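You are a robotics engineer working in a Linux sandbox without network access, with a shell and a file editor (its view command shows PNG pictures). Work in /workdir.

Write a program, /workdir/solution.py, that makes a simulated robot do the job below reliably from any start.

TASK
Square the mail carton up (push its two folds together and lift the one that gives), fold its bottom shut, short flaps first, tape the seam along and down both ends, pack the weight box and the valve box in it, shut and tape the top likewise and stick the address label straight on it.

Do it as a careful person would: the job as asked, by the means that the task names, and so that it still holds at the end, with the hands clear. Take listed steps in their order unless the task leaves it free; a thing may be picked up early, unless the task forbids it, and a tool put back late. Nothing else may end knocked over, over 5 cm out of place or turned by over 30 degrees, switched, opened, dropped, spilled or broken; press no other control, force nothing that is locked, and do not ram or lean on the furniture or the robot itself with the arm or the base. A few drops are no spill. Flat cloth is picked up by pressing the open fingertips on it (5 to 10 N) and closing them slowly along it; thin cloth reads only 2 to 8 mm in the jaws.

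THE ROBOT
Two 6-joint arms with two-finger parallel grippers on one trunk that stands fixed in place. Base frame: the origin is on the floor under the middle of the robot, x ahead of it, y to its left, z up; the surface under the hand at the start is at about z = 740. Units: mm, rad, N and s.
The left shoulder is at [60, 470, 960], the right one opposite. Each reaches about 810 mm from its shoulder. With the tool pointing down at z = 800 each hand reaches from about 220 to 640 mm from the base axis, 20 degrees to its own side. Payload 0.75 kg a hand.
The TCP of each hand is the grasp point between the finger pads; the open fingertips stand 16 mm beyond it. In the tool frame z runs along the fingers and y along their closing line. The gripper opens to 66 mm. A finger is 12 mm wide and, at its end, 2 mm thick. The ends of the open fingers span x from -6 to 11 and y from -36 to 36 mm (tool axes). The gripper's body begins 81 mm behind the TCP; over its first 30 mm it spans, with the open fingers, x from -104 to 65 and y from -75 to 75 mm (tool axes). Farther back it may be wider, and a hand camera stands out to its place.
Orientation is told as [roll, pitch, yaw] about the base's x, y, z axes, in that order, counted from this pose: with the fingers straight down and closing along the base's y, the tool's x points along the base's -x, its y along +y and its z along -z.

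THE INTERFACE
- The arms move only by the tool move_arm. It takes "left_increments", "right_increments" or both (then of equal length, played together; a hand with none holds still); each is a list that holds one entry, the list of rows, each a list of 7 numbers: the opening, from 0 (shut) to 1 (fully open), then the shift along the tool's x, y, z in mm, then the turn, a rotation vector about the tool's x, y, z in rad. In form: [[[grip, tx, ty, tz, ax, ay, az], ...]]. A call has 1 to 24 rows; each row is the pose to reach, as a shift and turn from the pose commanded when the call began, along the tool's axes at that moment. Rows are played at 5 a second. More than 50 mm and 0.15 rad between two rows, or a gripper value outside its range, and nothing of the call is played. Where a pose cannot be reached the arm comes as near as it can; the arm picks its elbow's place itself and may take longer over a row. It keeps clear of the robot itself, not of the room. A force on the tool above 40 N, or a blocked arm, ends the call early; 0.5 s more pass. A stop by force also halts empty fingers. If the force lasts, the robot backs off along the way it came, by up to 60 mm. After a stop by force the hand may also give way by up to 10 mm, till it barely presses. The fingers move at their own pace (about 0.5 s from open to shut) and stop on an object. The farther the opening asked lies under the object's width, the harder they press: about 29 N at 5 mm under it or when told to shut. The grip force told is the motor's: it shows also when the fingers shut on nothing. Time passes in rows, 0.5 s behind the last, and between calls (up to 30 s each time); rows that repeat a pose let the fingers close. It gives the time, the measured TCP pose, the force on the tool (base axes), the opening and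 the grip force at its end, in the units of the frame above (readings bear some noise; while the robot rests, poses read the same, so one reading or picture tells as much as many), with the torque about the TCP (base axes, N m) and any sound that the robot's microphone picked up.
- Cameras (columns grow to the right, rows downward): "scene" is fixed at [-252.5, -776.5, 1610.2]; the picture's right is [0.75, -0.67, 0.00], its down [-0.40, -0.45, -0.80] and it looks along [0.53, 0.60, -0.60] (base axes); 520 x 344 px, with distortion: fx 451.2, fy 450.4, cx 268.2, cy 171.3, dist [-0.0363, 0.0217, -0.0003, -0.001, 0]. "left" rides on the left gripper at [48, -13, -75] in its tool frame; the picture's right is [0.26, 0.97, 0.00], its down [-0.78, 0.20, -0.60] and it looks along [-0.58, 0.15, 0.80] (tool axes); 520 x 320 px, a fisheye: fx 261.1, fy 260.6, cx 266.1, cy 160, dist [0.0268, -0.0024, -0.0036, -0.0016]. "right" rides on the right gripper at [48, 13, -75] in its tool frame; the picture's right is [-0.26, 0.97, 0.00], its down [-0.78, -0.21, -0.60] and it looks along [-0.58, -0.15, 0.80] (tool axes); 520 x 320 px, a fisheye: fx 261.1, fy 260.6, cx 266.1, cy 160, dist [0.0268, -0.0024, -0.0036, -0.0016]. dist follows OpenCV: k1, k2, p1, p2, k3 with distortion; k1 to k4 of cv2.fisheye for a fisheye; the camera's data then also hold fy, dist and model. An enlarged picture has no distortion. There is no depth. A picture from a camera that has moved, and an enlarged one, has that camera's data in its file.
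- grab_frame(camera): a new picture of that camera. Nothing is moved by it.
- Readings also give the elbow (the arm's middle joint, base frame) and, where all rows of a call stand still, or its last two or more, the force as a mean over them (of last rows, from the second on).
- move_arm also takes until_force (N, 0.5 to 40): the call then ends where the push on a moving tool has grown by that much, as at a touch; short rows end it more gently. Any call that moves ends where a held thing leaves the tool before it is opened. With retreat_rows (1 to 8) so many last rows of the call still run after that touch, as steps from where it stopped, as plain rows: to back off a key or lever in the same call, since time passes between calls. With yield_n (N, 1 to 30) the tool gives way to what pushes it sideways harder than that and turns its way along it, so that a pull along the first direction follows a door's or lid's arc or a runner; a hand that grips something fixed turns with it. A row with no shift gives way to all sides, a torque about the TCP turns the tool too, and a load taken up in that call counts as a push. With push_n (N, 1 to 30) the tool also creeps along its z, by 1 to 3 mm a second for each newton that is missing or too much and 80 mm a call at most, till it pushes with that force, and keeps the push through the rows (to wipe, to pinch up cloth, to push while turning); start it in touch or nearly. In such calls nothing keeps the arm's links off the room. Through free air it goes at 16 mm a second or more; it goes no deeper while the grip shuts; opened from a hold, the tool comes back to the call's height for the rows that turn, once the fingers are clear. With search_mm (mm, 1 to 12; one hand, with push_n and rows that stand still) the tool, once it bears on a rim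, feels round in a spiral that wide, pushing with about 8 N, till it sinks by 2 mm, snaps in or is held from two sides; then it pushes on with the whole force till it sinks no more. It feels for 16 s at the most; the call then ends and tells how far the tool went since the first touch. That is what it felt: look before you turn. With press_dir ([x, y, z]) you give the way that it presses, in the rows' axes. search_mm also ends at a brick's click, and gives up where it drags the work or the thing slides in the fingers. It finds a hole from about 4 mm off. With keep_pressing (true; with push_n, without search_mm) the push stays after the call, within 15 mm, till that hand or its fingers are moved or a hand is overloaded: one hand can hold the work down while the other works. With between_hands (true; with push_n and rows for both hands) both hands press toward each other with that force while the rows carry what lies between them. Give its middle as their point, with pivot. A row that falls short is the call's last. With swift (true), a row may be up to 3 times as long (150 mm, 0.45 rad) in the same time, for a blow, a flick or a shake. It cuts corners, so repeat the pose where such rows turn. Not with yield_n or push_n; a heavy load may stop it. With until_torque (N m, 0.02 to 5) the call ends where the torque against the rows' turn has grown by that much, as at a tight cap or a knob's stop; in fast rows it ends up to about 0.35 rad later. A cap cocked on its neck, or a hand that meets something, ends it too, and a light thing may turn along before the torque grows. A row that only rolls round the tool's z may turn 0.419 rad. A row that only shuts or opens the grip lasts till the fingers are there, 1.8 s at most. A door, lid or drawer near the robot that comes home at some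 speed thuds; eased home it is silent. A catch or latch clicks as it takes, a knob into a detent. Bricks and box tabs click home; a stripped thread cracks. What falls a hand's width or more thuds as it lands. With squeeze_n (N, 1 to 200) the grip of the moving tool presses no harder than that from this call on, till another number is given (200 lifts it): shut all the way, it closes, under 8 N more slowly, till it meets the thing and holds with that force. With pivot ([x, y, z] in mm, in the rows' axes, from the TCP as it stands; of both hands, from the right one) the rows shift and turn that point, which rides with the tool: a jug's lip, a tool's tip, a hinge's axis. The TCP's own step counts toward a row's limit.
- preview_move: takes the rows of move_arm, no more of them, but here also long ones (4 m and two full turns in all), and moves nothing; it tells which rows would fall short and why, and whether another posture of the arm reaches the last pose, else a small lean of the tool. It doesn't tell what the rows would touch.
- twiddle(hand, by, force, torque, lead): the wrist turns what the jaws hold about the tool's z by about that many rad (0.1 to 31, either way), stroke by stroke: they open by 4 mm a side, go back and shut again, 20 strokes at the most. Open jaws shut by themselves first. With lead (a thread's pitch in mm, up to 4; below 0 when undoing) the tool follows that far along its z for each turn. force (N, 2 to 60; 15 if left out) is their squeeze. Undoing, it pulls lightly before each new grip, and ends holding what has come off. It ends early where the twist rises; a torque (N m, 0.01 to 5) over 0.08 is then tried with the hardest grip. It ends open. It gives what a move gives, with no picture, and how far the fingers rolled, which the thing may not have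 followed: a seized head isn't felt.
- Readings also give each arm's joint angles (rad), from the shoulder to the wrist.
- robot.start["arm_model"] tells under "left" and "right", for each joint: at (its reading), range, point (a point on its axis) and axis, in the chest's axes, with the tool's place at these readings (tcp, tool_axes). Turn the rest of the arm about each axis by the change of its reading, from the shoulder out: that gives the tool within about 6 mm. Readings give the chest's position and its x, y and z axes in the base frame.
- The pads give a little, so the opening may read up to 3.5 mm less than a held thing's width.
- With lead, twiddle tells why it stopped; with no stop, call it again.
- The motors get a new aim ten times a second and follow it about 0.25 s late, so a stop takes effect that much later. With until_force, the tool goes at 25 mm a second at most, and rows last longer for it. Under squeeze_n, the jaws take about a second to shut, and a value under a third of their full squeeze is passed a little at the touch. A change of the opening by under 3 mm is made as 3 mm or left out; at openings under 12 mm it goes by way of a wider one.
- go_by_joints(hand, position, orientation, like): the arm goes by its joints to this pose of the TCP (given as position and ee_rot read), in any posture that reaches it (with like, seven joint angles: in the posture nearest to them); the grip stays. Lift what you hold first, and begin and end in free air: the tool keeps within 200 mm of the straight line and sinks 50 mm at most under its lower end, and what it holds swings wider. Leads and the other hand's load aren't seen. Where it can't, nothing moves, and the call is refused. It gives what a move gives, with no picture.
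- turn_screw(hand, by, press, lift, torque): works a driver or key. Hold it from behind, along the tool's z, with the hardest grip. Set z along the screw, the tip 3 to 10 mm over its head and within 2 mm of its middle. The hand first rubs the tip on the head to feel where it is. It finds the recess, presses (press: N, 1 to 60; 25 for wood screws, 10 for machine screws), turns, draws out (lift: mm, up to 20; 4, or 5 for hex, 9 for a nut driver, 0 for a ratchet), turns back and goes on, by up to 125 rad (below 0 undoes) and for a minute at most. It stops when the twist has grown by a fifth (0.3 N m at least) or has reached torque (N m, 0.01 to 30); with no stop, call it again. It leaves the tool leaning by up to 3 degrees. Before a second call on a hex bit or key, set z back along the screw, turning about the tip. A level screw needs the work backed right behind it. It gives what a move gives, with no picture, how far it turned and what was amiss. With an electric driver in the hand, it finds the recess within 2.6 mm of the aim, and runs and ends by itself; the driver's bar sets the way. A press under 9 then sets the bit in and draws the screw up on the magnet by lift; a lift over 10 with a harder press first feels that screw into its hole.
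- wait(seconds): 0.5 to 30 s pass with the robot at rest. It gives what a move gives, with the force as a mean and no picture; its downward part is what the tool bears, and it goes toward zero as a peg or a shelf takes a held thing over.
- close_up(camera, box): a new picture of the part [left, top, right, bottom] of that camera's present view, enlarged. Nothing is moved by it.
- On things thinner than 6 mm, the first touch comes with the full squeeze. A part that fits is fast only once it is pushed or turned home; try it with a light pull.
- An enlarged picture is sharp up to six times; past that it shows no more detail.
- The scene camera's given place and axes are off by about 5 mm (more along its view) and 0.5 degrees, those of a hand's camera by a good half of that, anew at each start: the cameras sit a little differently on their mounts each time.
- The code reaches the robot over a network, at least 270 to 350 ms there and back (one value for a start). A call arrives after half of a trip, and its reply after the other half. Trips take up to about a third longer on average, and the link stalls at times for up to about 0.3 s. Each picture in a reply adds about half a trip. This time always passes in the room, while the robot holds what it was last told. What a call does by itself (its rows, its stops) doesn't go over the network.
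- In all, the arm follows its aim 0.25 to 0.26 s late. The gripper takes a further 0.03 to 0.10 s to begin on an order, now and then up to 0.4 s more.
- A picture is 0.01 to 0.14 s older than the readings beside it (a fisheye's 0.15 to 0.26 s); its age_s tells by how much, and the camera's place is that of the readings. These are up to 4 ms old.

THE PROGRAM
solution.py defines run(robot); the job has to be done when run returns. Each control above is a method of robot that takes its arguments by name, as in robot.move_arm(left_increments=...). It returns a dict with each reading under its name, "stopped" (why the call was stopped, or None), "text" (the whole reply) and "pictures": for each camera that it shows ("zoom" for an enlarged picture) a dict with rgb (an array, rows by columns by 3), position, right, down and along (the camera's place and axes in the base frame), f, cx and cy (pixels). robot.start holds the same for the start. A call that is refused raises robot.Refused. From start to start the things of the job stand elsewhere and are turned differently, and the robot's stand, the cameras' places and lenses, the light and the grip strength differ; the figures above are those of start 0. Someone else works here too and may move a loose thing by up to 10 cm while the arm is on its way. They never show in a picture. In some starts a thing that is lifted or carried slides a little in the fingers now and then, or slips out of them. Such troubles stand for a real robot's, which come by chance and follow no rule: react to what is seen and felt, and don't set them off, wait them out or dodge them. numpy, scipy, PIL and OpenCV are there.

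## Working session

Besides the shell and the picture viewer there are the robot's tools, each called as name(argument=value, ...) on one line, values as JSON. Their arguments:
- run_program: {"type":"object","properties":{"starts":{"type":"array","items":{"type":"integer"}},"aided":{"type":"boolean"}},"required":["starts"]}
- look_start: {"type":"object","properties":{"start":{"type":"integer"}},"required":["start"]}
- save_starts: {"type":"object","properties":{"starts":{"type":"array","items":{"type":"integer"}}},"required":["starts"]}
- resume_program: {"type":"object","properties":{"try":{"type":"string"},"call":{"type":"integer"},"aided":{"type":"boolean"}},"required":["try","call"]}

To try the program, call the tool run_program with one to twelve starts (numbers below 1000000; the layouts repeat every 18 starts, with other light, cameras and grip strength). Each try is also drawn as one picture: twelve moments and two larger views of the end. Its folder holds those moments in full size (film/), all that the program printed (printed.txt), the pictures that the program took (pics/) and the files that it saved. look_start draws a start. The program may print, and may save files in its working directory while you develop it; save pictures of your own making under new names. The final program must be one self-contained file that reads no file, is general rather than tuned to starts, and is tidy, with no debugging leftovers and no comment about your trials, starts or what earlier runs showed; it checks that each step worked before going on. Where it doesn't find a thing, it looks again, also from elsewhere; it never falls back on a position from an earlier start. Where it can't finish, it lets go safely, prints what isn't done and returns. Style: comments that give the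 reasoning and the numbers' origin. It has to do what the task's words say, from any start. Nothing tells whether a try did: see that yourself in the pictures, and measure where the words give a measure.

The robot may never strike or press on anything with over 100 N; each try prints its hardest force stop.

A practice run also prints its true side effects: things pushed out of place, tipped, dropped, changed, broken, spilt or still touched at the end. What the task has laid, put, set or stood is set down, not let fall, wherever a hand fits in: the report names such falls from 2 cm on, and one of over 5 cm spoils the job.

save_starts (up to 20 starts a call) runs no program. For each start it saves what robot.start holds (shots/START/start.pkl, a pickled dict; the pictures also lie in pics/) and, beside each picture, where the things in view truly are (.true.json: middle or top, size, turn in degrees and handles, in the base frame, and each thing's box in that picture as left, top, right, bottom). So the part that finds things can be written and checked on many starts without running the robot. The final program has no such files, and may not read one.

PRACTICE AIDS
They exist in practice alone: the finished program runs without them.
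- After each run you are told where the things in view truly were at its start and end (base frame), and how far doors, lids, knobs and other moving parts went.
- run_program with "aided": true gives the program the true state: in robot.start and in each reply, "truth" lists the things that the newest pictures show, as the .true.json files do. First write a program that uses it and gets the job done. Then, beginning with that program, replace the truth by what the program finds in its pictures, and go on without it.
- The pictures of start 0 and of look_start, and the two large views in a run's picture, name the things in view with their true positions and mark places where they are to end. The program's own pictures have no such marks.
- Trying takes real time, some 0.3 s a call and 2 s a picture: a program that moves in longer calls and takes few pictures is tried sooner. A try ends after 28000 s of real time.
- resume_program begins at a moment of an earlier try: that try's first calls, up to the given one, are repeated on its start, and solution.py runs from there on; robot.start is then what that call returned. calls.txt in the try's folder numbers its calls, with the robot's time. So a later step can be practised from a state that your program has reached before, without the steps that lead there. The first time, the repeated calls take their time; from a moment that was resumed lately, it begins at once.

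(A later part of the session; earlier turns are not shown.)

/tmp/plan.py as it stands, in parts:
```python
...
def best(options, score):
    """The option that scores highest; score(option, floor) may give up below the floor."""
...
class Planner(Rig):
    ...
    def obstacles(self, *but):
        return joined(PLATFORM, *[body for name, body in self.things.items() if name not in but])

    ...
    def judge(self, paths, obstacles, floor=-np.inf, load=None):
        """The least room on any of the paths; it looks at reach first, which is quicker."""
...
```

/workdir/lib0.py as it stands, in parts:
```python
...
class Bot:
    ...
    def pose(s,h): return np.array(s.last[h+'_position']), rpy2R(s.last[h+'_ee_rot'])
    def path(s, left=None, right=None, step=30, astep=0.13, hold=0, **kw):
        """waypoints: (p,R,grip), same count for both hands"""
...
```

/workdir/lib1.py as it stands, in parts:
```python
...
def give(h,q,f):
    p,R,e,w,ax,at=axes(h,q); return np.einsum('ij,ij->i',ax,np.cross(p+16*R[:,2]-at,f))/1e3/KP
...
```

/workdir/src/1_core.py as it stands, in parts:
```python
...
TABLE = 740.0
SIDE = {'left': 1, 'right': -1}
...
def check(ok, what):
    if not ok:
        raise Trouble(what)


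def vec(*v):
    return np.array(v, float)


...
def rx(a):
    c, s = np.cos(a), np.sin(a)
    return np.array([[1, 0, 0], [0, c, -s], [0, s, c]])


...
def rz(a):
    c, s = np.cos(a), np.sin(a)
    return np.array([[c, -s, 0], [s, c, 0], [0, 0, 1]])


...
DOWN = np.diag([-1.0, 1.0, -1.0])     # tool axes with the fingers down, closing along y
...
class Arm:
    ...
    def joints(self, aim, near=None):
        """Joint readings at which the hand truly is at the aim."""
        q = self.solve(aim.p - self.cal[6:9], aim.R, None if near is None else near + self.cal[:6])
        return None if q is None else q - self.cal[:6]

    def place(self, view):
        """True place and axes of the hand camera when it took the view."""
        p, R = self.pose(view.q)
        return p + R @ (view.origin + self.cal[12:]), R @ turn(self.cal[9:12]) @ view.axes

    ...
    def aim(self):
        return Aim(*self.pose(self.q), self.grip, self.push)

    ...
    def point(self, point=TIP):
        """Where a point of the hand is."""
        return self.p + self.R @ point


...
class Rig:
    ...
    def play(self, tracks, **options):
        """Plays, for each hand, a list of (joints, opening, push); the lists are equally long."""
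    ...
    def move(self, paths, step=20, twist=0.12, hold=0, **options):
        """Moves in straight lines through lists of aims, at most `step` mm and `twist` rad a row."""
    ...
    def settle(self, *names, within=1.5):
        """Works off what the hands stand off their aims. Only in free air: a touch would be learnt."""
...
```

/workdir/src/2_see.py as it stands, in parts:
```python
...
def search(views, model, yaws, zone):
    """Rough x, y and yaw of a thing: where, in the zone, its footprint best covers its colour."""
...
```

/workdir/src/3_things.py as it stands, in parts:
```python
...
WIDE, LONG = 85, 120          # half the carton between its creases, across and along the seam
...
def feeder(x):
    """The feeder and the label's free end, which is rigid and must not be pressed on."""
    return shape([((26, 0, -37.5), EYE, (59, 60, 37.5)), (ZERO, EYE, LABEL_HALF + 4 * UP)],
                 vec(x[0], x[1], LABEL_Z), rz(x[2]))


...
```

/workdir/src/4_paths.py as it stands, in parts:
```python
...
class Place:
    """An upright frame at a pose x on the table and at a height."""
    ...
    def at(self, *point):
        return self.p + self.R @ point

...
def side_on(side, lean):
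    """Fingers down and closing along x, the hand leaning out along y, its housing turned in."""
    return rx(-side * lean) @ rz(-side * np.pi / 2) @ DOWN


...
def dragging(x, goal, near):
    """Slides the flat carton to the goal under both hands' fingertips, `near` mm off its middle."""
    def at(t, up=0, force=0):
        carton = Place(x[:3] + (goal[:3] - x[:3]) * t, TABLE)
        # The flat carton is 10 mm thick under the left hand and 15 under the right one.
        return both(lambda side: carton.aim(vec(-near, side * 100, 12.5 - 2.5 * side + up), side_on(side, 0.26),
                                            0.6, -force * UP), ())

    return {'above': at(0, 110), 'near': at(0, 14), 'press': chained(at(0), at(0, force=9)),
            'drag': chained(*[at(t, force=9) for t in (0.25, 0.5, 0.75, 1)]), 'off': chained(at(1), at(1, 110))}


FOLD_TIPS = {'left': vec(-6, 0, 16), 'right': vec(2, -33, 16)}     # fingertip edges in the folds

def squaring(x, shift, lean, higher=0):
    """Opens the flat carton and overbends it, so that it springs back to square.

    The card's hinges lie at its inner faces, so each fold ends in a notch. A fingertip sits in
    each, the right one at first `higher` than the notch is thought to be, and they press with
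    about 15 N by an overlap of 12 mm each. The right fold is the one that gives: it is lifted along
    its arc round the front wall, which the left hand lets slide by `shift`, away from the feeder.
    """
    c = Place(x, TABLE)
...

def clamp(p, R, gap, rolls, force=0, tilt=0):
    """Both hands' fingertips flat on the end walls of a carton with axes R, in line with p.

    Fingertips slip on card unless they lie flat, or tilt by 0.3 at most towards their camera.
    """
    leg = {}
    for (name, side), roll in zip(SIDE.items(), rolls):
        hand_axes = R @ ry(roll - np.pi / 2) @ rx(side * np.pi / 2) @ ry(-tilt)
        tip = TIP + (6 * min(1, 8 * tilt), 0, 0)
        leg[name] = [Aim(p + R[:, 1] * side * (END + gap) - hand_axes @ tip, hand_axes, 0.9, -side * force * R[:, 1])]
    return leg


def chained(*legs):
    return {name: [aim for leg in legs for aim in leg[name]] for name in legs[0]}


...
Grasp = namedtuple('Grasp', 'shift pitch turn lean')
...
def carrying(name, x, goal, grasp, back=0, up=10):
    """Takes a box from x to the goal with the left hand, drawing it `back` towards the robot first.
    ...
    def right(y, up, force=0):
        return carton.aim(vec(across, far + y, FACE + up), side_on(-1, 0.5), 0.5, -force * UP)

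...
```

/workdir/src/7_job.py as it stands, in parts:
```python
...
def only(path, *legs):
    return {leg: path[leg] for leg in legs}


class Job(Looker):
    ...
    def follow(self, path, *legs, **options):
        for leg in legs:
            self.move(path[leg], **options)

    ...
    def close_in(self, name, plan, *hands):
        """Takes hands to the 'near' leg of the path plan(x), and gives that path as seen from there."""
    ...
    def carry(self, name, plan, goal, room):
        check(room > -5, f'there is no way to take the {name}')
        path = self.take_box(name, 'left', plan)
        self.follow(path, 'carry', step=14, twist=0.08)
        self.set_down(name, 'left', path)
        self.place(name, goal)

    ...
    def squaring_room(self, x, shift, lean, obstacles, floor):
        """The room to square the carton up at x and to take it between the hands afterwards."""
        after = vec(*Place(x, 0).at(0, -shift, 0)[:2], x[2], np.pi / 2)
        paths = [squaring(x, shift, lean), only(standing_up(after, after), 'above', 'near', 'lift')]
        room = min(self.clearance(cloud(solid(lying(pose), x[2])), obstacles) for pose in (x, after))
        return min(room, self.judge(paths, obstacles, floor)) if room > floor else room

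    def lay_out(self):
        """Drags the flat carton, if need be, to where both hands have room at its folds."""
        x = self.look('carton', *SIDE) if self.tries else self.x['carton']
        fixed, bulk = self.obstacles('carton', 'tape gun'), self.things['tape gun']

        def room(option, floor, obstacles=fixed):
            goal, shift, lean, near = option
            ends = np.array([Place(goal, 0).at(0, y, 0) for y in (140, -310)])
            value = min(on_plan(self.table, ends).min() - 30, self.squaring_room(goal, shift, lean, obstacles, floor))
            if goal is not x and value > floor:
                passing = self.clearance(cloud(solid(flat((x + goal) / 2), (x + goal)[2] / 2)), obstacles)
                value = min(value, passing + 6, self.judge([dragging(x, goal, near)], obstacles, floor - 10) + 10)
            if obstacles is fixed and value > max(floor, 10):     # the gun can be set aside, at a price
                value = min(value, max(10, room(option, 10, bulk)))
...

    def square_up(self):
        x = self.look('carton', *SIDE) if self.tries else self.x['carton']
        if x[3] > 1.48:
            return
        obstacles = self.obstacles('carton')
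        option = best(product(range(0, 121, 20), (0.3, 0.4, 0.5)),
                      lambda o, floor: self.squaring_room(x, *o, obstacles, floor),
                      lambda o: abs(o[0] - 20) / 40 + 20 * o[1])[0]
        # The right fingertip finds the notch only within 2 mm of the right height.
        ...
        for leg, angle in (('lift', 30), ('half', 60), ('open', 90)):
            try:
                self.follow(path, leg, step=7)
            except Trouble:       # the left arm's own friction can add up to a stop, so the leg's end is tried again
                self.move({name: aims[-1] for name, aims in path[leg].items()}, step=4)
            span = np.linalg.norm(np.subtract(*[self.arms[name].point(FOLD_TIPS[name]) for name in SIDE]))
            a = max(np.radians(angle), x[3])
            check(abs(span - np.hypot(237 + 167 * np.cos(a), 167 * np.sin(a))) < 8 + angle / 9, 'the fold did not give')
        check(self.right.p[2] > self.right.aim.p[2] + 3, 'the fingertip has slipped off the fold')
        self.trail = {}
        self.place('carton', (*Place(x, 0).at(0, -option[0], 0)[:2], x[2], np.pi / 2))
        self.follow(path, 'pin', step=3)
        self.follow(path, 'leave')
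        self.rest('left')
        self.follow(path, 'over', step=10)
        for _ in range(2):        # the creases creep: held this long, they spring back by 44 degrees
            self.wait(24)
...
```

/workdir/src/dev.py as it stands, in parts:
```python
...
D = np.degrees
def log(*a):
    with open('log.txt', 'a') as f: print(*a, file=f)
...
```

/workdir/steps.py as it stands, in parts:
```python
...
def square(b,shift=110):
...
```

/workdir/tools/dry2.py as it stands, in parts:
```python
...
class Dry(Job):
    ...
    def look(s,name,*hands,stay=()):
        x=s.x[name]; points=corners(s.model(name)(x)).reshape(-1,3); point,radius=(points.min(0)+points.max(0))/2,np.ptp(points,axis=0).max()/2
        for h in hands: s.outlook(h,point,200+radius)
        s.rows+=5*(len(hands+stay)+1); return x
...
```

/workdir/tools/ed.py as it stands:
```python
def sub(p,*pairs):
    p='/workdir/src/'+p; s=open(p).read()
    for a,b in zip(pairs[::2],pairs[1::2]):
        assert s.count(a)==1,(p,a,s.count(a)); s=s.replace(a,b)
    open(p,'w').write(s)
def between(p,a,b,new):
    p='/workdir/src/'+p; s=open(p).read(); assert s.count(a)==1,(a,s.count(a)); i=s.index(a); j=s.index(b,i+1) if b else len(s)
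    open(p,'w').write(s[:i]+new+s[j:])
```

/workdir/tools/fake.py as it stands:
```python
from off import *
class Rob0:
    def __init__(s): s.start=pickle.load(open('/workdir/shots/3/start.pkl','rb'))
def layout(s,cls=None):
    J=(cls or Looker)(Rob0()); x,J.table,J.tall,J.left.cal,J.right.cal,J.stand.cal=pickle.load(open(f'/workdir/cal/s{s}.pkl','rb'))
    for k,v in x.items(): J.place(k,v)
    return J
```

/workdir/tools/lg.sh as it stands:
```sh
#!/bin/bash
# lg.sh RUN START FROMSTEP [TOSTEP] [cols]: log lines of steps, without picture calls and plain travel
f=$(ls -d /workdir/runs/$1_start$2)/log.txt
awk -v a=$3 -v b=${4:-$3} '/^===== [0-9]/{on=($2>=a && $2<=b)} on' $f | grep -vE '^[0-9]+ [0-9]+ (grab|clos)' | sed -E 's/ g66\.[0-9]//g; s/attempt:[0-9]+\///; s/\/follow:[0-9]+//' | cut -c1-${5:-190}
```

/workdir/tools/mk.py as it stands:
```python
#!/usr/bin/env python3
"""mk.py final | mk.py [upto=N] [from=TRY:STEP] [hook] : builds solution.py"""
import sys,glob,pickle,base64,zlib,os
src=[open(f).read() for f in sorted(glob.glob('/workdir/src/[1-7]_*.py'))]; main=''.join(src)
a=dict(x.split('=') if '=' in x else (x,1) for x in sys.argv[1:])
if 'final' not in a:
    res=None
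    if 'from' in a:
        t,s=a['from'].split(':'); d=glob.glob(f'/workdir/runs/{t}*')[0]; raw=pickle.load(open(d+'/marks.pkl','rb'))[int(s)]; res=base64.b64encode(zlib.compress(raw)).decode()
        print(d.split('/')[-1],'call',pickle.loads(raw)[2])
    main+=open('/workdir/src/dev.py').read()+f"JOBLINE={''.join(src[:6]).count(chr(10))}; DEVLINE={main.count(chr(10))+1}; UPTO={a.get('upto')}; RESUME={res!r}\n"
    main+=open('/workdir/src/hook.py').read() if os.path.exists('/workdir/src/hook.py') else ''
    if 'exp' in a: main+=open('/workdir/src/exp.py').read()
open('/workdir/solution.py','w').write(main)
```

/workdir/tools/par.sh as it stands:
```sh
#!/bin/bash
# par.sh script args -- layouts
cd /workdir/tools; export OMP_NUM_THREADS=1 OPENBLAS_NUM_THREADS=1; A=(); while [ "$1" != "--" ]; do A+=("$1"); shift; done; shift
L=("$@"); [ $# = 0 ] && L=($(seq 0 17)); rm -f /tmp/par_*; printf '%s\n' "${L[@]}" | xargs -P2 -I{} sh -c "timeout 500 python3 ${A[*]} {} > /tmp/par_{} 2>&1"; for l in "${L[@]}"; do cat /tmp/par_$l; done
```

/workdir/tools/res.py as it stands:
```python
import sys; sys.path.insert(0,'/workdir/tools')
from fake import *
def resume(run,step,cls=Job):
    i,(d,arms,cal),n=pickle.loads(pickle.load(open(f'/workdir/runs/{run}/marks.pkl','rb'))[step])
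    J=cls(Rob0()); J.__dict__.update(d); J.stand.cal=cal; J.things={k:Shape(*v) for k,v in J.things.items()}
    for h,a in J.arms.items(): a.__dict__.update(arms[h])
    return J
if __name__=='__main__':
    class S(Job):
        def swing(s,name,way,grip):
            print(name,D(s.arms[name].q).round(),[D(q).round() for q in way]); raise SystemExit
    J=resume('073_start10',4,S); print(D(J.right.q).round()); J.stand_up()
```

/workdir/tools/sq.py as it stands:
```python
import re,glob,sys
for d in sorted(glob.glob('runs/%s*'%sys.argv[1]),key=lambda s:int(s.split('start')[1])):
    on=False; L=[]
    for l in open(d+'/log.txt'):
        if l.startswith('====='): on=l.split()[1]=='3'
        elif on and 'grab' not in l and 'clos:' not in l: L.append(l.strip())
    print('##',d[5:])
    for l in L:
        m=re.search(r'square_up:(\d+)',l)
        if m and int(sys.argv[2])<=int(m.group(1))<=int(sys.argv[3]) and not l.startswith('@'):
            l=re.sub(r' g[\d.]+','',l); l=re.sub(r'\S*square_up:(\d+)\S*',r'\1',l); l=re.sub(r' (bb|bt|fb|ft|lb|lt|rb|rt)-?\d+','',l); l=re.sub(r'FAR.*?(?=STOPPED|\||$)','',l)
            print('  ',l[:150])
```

```bash
cd /workdir; cat > /tmp/slope.py <<'E'
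import sys,re,glob; sys.path.insert(0,'/workdir/tools')
from res import *
for d in sorted(glob.glob('/workdir/runs/08[01]_*')):
    run=d.split('/')[-1]
    try: J=resume(run,3)
    except Exception as e: continue
    x=J.x['carton']; path=squaring(x,20,.3); aim=path['low']['right'][0]; a=J.right; q=a.joints(aim)
    n=rz(x[2])@vec(0,1,0); a.tip=FOLD_TIPS['right']
    p,R=a.pose(q+a.give(q,-20*n)); d3=rz(x[2]).T@(p+R@a.tip-aim.p-aim.R@a.tip)
    on=False; L=[]
    for l in open(d+'/log.txt'):
        if l.startswith('====='): on=l.split()[1]=='3'
        elif on and re.search(r'square_up:(269|272|271|275)',l): L.append(l)
    ln='269' if run[:3]=='080' else '272'
    k=[i for i,l in enumerate(L) if ':'+ln in l and ' r[' in l][0]
    g=lambda l:re.search(r' r(\[[^F]*)F',l).group(1)+' '.join(re.findall(r' t\d+|lw\d+',l))
    print(run,'yaw %3.0f'%D(x[2]),'pred',d3.round(1),g(L[k]),'->',g(L[k+1]))
E
python3 /tmp/slope.py
```

```text
080_start18 yaw   5 pred [  1.4 -19.6  -2.9] [385 -319 773] e[6 -20 -2]  t0 lw2 -> [383 -305 835] e[5 -16 -1]  t0 lw24
080_start23 yaw  15 pred [  2.  -29.4   1.4] [454 -355 775] e[8 -19 0]  t0 lw2 -> [450 -341 837] e[7 -15 1]  t0 lw24
080_start25 yaw  -6 pred [  0.9 -15.3  -2.2] [366 -391 774] e[3 -14 -1]  t0 lw2 -> [365 -374 835] e[1 -8 -1]  t9 lw2
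080_start26 yaw  25 pred [-10.1 -41.9   7.4] [558 -450 778] e[5 -23 3]  t1 lw2 -> [552 -444 840] e[4 -27 4]  t10 lw2
080_start28 yaw  13 pred [  1.  -27.9   2.8] [445 -424 776] e[7 -21 1]  t0 lw3 -> [440 -408 839] e[5 -15 3]  t0 lw25
080_start29 yaw  16 pred [  1.9 -29.6   3.4] [452 -405 776] e[7 -21 1]  t0 lw3 -> [447 -390 837] e[5 -16 1]  t0 lw24
080_start30 yaw  -6 pred [  1.9 -20.   -2.7] [410 -373 774] e[0 -14 -2]  t0 lw2 -> [410 -359 835] e[-1 -9 -2]  t0 lw23
080_start32 yaw   4 pred [  1.6 -21.3  -2.5] [406 -334 775] e[7 -18 0]  t0 lw2 -> [404 -320 837] e[5 -14 1]  t0 lw24
080_start33 yaw   1 pred [  0.6 -23.2  -5.5] [421 -274 774] e[8 -21 -1]  t0 lw2 -> [420 -259 836] e[7 -16 0]  t0 lw24
080_start34 yaw  24 pred [ -8.  -43.8   5.4] [561 -387 777] e[6 -22 2]  t0 lw2 -> [555 -372 840] e[6 -18 4]  t0 lw25
080_start35 yaw  18 pred [  0.5 -31.2   2. ] [466 -355 776] e[9 -22 1]  t0 lw3 -> [460 -339 839] e[7 -15 2]  t0 lw25
081_start18 yaw   5 pred [  1.4 -19.6  -2.9] [385 -318 775] e[6 -20 -1]  t0 lw2 -> [382 -296 854] e[4 -12 0]  t0 lw30
081_start19 yaw   1 pred [  1.6 -16.4  -2.1] [364 -365 774] e[5 -21 -1]  t0 lw2 -> [363 -338 855] e[4 -15 2]  t0 lw31
081_start24 yaw   9 pred [  1.3 -30.    4.1] [456 -475 777] e[5 -24 2]  t0 lw3 -> [451 -448 857] e[4 -17 4]  t0 lw32
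081_start25 yaw  -5 pred [  1.5 -16.5  -1.7] [376 -399 775] e[4 -18 0]  t0 lw2 -> [374 -375 853] e[1 -9 0]  t0 lw30
081_start26 yaw  25 pred [-10.1 -41.9   7.4] [554 -428 778] e[2 -1 3]  -> [543 -409 852] e[-1 0 -2]  t0 lw2
081_start30 yaw  -6 pred [  1.9 -19.9  -2.7] [413 -377 774] e[3 -17 -1]  t0 lw2 -> [413 -352 853] e[1 -12 -1]  t0 lw30
081_start35 yaw  18 pred [  0.4 -31.1   1.9] [466 -356 777] e[10 -22 2]  t0 lw3 -> [457 -331 857] e[6 -13 4]  t0 lw32
```

```bash
cd /workdir; sed -n '/^Grasp = /,/^def packing/p' src/4_paths.py; sed -n '/^PLATFORM/,$p' src/3_things.py; grep -n "^PLATFORM" -B3 src/3_things.py | head -4
```

```text
Grasp = namedtuple('Grasp', 'shift pitch turn lean')


def box_aim(name, x, grasp, base, grip):
    """A hand on a box whose bottom is at `base`."""
    R = rz(grasp.turn) @ rx(grasp.lean) @ ry(-grasp.pitch) @ DOWN
    return Place(x, base).aim(vec(grasp.shift, 0, BOXES[name][1][2] - 3), R, grip, tip=ZERO)


def carrying(name, x, goal, grasp, back=0, up=10):
    """Takes a box from x to the goal with the left hand, drawing it `back` towards the robot first.

    Beside the robot's platform the hand has to lean away; the box aligns itself in the jaws.
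    """
    def at(x, up, grip=0, lean=0):
        return box_aim(name, x, grasp._replace(lean=lean), TABLE + up, grip)

    free, goal = x - (back, 0, 0), vec(*goal[:2], x[2] + shortest(goal[2] - x[2]))
    lean = grasp.lean
    grip = at(x, 0, 1, lean)
    near = grip._replace(p=grip.p - (28 + 35 * abs(lean)) * grip.R[:, 2])      # in along the fingers
    legs = {'above': [near._replace(p=near.p + 55 * UP)], 'near': [near], 'grip': [grip],
            'lift': [at(x, 8 + 25 * abs(lean), 0, lean)],
            'carry': [at(free, 8 + 25 * abs(lean), 0, lean), at(free, up + 25 * abs(lean), 0, lean), at(goal, up), at(goal, 8)],
            'down': [at(goal, -1)], 'off': [at(goal, -1, 1), at(goal, 90, 1)]}
    return {leg: {'left': aims} for leg, aims in legs.items()}


PACK_GRASP = Grasp(0, 0.15, 0, 0)       # pitched, so that the housing clears the spread flap
OVER_FLAPS = UPRIGHT + RIM + 10


def packing(name, x, carton, base):
PLATFORM = shape([((0, 0, 805), EYE, (181, 700, 34))], ZERO, EYE)      # the robot's own, with its margin


@lru_cache(None)
def hand(name, grip):
    """A gripper in its tool frame: rail, housing, camera, wrist and the tapering fingers."""
    jaw, lens = 33 * grip, -13 * SIDE[name]
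    spans = [((-25, -75, -111), (25, 75, -81)), ((-104, -22, -135), (-25, 22, -85)),
             ((25, lens - 9, -100), (62, lens + 9, -66)), ((-32, -32, -230), (32, 32, -111))]
    for tip, root, half, thick in ((16, 0, 7, 5), (0, -15, 9, 10), (-15, -32, 12, 17), (-32, -50, 15, 24),
                                   (-50, -81, 20, 38)):
        spans += [((-half, jaw, root), (half, jaw + thick, tip)), ((-half, -jaw - thick, root), (half, -jaw, tip))]
    body = shape([(np.add(a, b) / 2, EYE, np.subtract(b, a) / 2) for a, b in spans], ZERO, EYE)
    return body, cloud(body)


123-    return moved(part, vec(x[0], x[1], GUN_Z), rz(x[2]))
124-
125-
126:PLATFORM = shape([((0, 0, 805), EYE, (181, 700, 34))], ZERO, EYE)      # the robot's own, with its margin
```

```bash
cd /workdir; grep -E "look valve" runs/081_start31/log.txt | head -2; cat > /tmp/t31.py <<'E'
import sys; sys.path.insert(0,'/workdir/tools')
from res import *
J=resume('081_start31',1)
J.place('weight box',vec(365,543,0)); name='valve box'; x=J.x[name]; print(x); ob=J.obstacles(name)
for turn_ in (0,np.pi):
 for lean in (.25,.45,.6,.7,.8):
  print(round(turn_),lean,[ (p,round(J.judge([only(carrying(name,x,x,Grasp(0,p,turn_,lean*np.cos(turn_))),'above','grip')],ob),1),round(J.judge([only(carrying(name,x,x,Grasp(0,p,turn_,lean*np.cos(turn_))),'above','grip')],None))) for p in (-.4,-.15,0,.15,.4)])
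E
python3 /tmp/t31.py; bash tools/lg.sh 077 13 1 1 150 | grep -A14 "look valve" | tail -14
```

```text
@ look valve box [217 143 83] err [-4.8 -1.2 -0.4] n234 w0.01 s0.4 |
@ look valve box [217 142 83] err [-4.6 -2.1 -0.4] n293 w0.01 s0.4 |
[216.7 144.2   1.4]
0 0.25 [(-0.4, np.float64(-10.5), 20), (-0.15, np.float64(-12.0), 20), (0, np.float64(-13.2), 20), (0.15, np.float64(-14.4), 20), (0.4, np.float64(-16.7), 20)]
0 0.45 [(-0.4, np.float64(-5.7), 20), (-0.15, np.float64(-5.8), 20), (0, np.float64(-6.0), 20), (0.15, np.float64(-6.1), 20), (0.4, np.float64(-8.5), 20)]
0 0.6 [(-0.4, np.float64(-5.1), 20), (-0.15, np.float64(-4.9), 20), (0, np.float64(-5.2), 20), (0.15, np.float64(-5.4), 20), (0.4, np.float64(-5.1), 20)]
0 0.7 [(-0.4, np.float64(-4.2), 20), (-0.15, np.float64(-3.8), 20), (0, np.float64(-4.2), 20), (0.15, np.float64(-4.4), 20), (0.4, np.float64(-4.2), 20)]
0 0.8 [(-0.4, np.float64(-2.9), 20), (-0.15, np.float64(-2.3), 20), (0, np.float64(-2.8), 20), (0.15, np.float64(-3.1), 20), (0.4, np.float64(-2.9), 20)]
3 0.25 [(-0.4, np.float64(-16.7), 20), (-0.15, np.float64(-14.4), 20), (0, np.float64(-13.2), 20), (0.15, np.float64(-12.0), 20), (0.4, np.float64(-10.5), 20)]
3 0.45 [(-0.4, np.float64(-8.5), 20), (-0.15, np.float64(-6.1), 20), (0, np.float64(-6.0), 20), (0.15, np.float64(-5.8), 20), (0.4, np.float64(-5.7), 20)]
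3 0.6 [(-0.4, np.float64(-5.1), 20), (-0.15, np.float64(-5.4), 20), (0, np.float64(-5.2), 20), (0.15, np.float64(-4.9), 20), (0.4, np.float64(-5.1), 20)]
3 0.7 [(-0.4, np.float64(-4.2), 20), (-0.15, np.float64(-4.4), 20), (0, np.float64(-4.2), 20), (0.15, np.float64(-3.8), 20), (0.4, np.float64(-4.2), 20)]
3 0.8 [(-0.4, np.float64(-2.9), 20), (-0.15, np.float64(-3.1), 20), (0, np.float64(-2.8), 20), (0.15, np.float64(-2.3), 20), (0.4, np.float64(-2.9), 20)]
@ look valve box [219 143 83] err [-3.3 -1.1 -0.2] n117 w0.01 s0.4 |
65 165 take_box:66 l[237 136 816] e[0 2 0] F[-2 1 2]
66 168 take_box:66 l[220 143 779] e[2 0 2] F[2 -2 4]
67 170 carry:107/take_box:68 l[219 143 778] e[1 0 1] F[2 -3 6] g57.5
68 172 take_box:70 l[219 146 793] e[0 3 -4] F[2 -4 -6] g54.7
69 178 carry:108 l[303 362 786] e[3 -2 1] F[1 -5 10] g54.1 | C[414, 18, 742] y-19 t0 fb0 ft0 lb0 lt0 lw2
70 180 set_down:79 l[302 363 779] e[2 -1 3] F[2 -3 9] g51.3
71 182 carry:109/set_down:82 l[303 363 779] e[3 -1 3] F[0 0 0]
72 184 set_down:83 l[301 365 866] e[1 0 -1] F[-1 -1 -7]
@ carry valve box {'goal': array([300. , 364.3,   0. ]), 'grasp': Grasp(shift=0, pitch=0.15, turn=0, lean=0.45), 'back': -40, 'up': 10} -4.39835416587
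```

```bash
cd /workdir/tools; cat > /tmp/e3.py <<'E'
import sys; sys.path.insert(0,'/workdir/tools')
from ed import *
between('4_paths.py','def squaring(','def clamp(','''def squaring(x, shift, lean, lower=0):
    """Opens the flat carton and overbends it, so that it springs back to square.

    The card's hinges lie at its inner faces, so each fold ends in a notch. A fingertip sits in
    each, the right one at first `lower` than the notch is thought to be, and they press with
    about 15 N, and less as it opens. The right fold is the one that gives: it is lifted along its
    arc round the front wall, which the left hand lets slide by `shift`, away from the feeder.
    """
    c = Place(x, TABLE)
    fold, start = 116 - shift, np.degrees(x[3]) * (x[3] > 0.12)

    def left(y, z, lean):
        return c.aim(vec(0, y, z + 12 * np.sin(lean)), side_on(1, lean), 0.6, tip=FOLD_TIPS['left'])

    def notch(angle, press, fold=fold, up=0, force=0):
        a, radius = np.radians(angle), 168 - press
        z = max(10, 3 + radius * np.sin(a)) - lower if angle == start else 6 + radius * np.sin(a)
        return c.aim(vec(0, fold - 237.5 - radius * np.cos(a), z + up), rx(0.3) @ DOWN, 1, vec(0, force, 0),
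                     FOLD_TIPS['right'])

    def opening(*angles):
        leg = {'left': [], 'right': []}
        for angle in np.maximum(angles, start):
            y = 116 - shift * np.clip((angle - max(start, 20)) / 70, 0, 1)
            part = np.interp(angle, (8, 30, 60, 90), (1, 0.83, 0.42, 0.17))
            slant = np.interp(angle, (20, 90), (lean, 0.85))      # keeps the housing off the rising wall
            z = np.interp(angle - start, (16, 40), (-4, 1.5))     # on the table only until the fold has given
            press = np.interp(angle, (20, 40, 90), (0, 6, 10)) * (angle > start)
            leg['left'].append(left(y - 12 * part, z, slant))
            leg['right'].append(notch(angle, press, y - 6 * part, force=18 * part))
        return leg

    slant = np.interp(start, (20, 90), (lean, 0.85))
    # The left arm goes first: pushing at full stretch, its joints' friction would read as an overload.
    return {'above': {'left': [left(136, 126, slant)], 'right': [notch(start, 0, 94, 118)]},
            'near': {'left': [left(136, 16, slant)], 'right': [notch(start, 0, 94, 8)]},
            'back up': {'left': [left(130, -3, slant)] + opening(0)['left']},
            'low': {'right': [notch(start, 0, 94, 6), notch(start, 0, 97)]},
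            'press': {'right': [notch(start, 0, 110)] + opening(0)['right']},
            'lift': opening(8, 16, 23, 30),
            'half': opening(40, 50, 60),
            'open': opening(70, 80, 90),
            'pin': {'right': [notch(95, 14, fold + 2)]},
            'leave': {'left': [left(fold + 40, 5, 0.85), left(fold + 50, 92, 0.7)]},
            'over': {'right': [notch(a, np.interp(a, (105, 134), (12, 4))) for a in (100, 106, 113, 120, 127, 134)]},
            'back': {'right': [notch(a, 3) for a in (130, 120, 110, 100, 90)]},
            'off': {'right': [notch(90, -12, fold - 8), notch(90, -70, fold - 50)]}}


''')
sub('4_paths.py','''    return {'above': at(0, 110), 'near': at(0, 14), 'press': chained(at(0), at(0, force=9)),
            'drag': chained(*[at(t, force=9) for t in (0.25, 0.5, 0.75, 1)]), 'off': chained(at(1), at(1, 110))}
''','''    gaping = 2 * WIDE * np.sin(x[3])
    return {'above': at(0, 104 + gaping), 'near': at(0, 10 + gaping), 'press': chained(at(0), at(0, force=9)),
            'drag': chained(*[at(t, force=9) for t in (0.25, 0.5, 0.75, 1)]),
            'off': chained(at(1), at(1, 104 + gaping))}
''','''            'carry': [at(free, 8 + 25 * abs(lean), 0, lean), at(free, up + 25 * abs(lean), 0, lean), at(goal, up), at(goal, 8)],
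''','''            'carry': [*[at(free, z + 25 * abs(lean), 0, lean) for z in (8, up)], at(goal, up), at(goal, 8)],
''')
between('7_job.py','    def square_up(',"        check(self.right.p[2] > self.right.aim.p[2] + 3",'''    def span_error(self, angle):
        """How much farther apart the fingertips are than the folds of a carton opened by that angle."""
        tips = [self.arms[name].point(FOLD_TIPS[name]) for name in SIDE]
        return np.linalg.norm(tips[0] - tips[1]) - np.hypot(237 + 167 * np.cos(angle), 167 * np.sin(angle))

    def square_up(self):
        if self.tries:
            self.lay_out()
        x, obstacles = self.x['carton'], self.obstacles('carton')
        if x[3] > 1.48:
            return
        option = best(product(range(0, 121, 20), (0.3, 0.4, 0.5)),
                      lambda o, floor: self.squaring_room(x, *o, obstacles, floor),
                      lambda o: abs(o[0] - 20) / 40 + 20 * o[1])[0]
        self.follow(self.close_in('carton', lambda x: squaring(x, *option), *SIDE), 'near', 'back up', step=4)
        x = self.x['carton']
        # The fold is only 7 mm high. Where the right fingertip passes over it, it tries again lower.
        for lower in np.arange(0, 7, 2) + (0, -2, 1, -3, 2)[self.tries]:
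            path = squaring(x, *option, lower)
            self.follow(path, 'low', step=5)
            self.settle('right', within=1)
            self.follow(path, 'press', step=4)
            if self.span_error(x[3]) > -8:
                break
        for leg, angle in (('lift', 30), ('half', 60), ('open', 90)):
            try:
                self.follow(path, leg, step=7)
            except Trouble:       # the left arm's own friction can add up to a stop, so the leg's end is tried again
                self.move({name: aims[-1] for name, aims in path[leg].items()}, step=4)
            check(abs(self.span_error(max(np.radians(angle), x[3]))) < 8 + angle / 9, 'the fold did not give')
''')
sub('7_job.py','''        x = self.look('carton', *SIDE) if self.tries else self.x['carton']
        fixed, bulk''','''        x = self.look('carton', *SIDE) if self.tries else self.x['carton']
        if x[3] > 0.7:            # too far open to be pressed flat
            return
        fixed, bulk''','check(room > -5, f','check(room > -9, f')
E
python3 /tmp/e3.py; cd ..; grep -n "^WIDE\|^LONG\|WIDE," src/3_things.py | head -3; sed -n '/def retrace/,/def move/p' src/1_core.py | head -8; sed -n 60,90p tools/dry2.py
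```

```text
6:WIDE, LONG = 85, 120          # half the carton between its creases, across and along the seam
    def retrace(self):
        """Goes back to the mark the way it came, which is known to be clear."""
        trail, self.trail = self.trail, {}
        if trail:
            rows = max(map(len, trail.values()))
            self.play({name: (track + track[-1:] * (rows - len(track)))[::-1] for name, track in trail.items()})

    def move(self, paths, step=20, twist=0.12, hold=0, **options):
    J=layout(L,Dry); J.robot=KRob(); J.cur=None; J.home=J.laid=J.x['tape gun']; t0=time.time()
    for h,a in J.arms.items(): a.q=a.now=REST[h]
    o=[]
    for i,(name,step) in list(enumerate(J.steps()))[1:upto]:
        J.worst={}; J.note=[]; t1=time.time()
        try: step(); err=''
        except Trouble as e: err=' TROUBLE %s @%s'%(e,[f.name for f in traceback.extract_tb(e.__traceback__)][1:-2])
        if i==3 and off.OPT[1]>.3: J.note.append(str(off.OPT))
        if i==2 and J.x['carton'][0]%25==0: J.note.append('drag%s'%(J.x['carton'][:3]*(1,1,57.3)).astype(int))
        w=' '.join(f'{k}={v:.0f}@{p}' for k,(v,p) in J.worst.items())
        if w or J.note or err: o.append(f" |{i}: {' '.join(J.note)} {w}{err}"+(' (%ds)'%(time.time()-t1) if time.time()-t1>25 else ''))
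        if err: break
    print('L',L,'cpu %.0f'%(time.time()-t0),'robot %.0f s'%(J.rows/5+J.n*.9),''.join(o).replace('[ ','[').replace('  ',' '),flush=True)
```

```bash
cd /workdir/tools; python3 - <<'E'
from ed import *
sub('1_core.py',"self.play({name: (track + track[-1:] * (rows - len(track)))[::-1] for name, track in trail.items()})","self.play({name: track[::-1] + track[:1] * (rows - len(track)) for name, track in trail.items()})")
E
cd ..; bash tools/par.sh dry2.py 5 -- 8 6 0 16 2>&1 | cut -c1-260; python3 tools/mk.py upto=4 exp && python3 tools/smoke.py
```

```text
L 8 cpu 41 robot 202 s  |3: (20, 0.4) |4: B>400,-179,25 
L 6 cpu 15 robot 234 s  |1: v[300 355  0] g45,0.15,0,0 b50 u10 r12 |2: drag[400 -200  13] |3: (20, 0.4) |4: B>400,-179,25 
L 0 cpu 2 robot 202 s  |4: B>400,-186,25 
L 16 cpu 2 robot 232 s  |2: drag[450 -134  20] |4: B>400,-186,25 
Stop: first call move_arm
```

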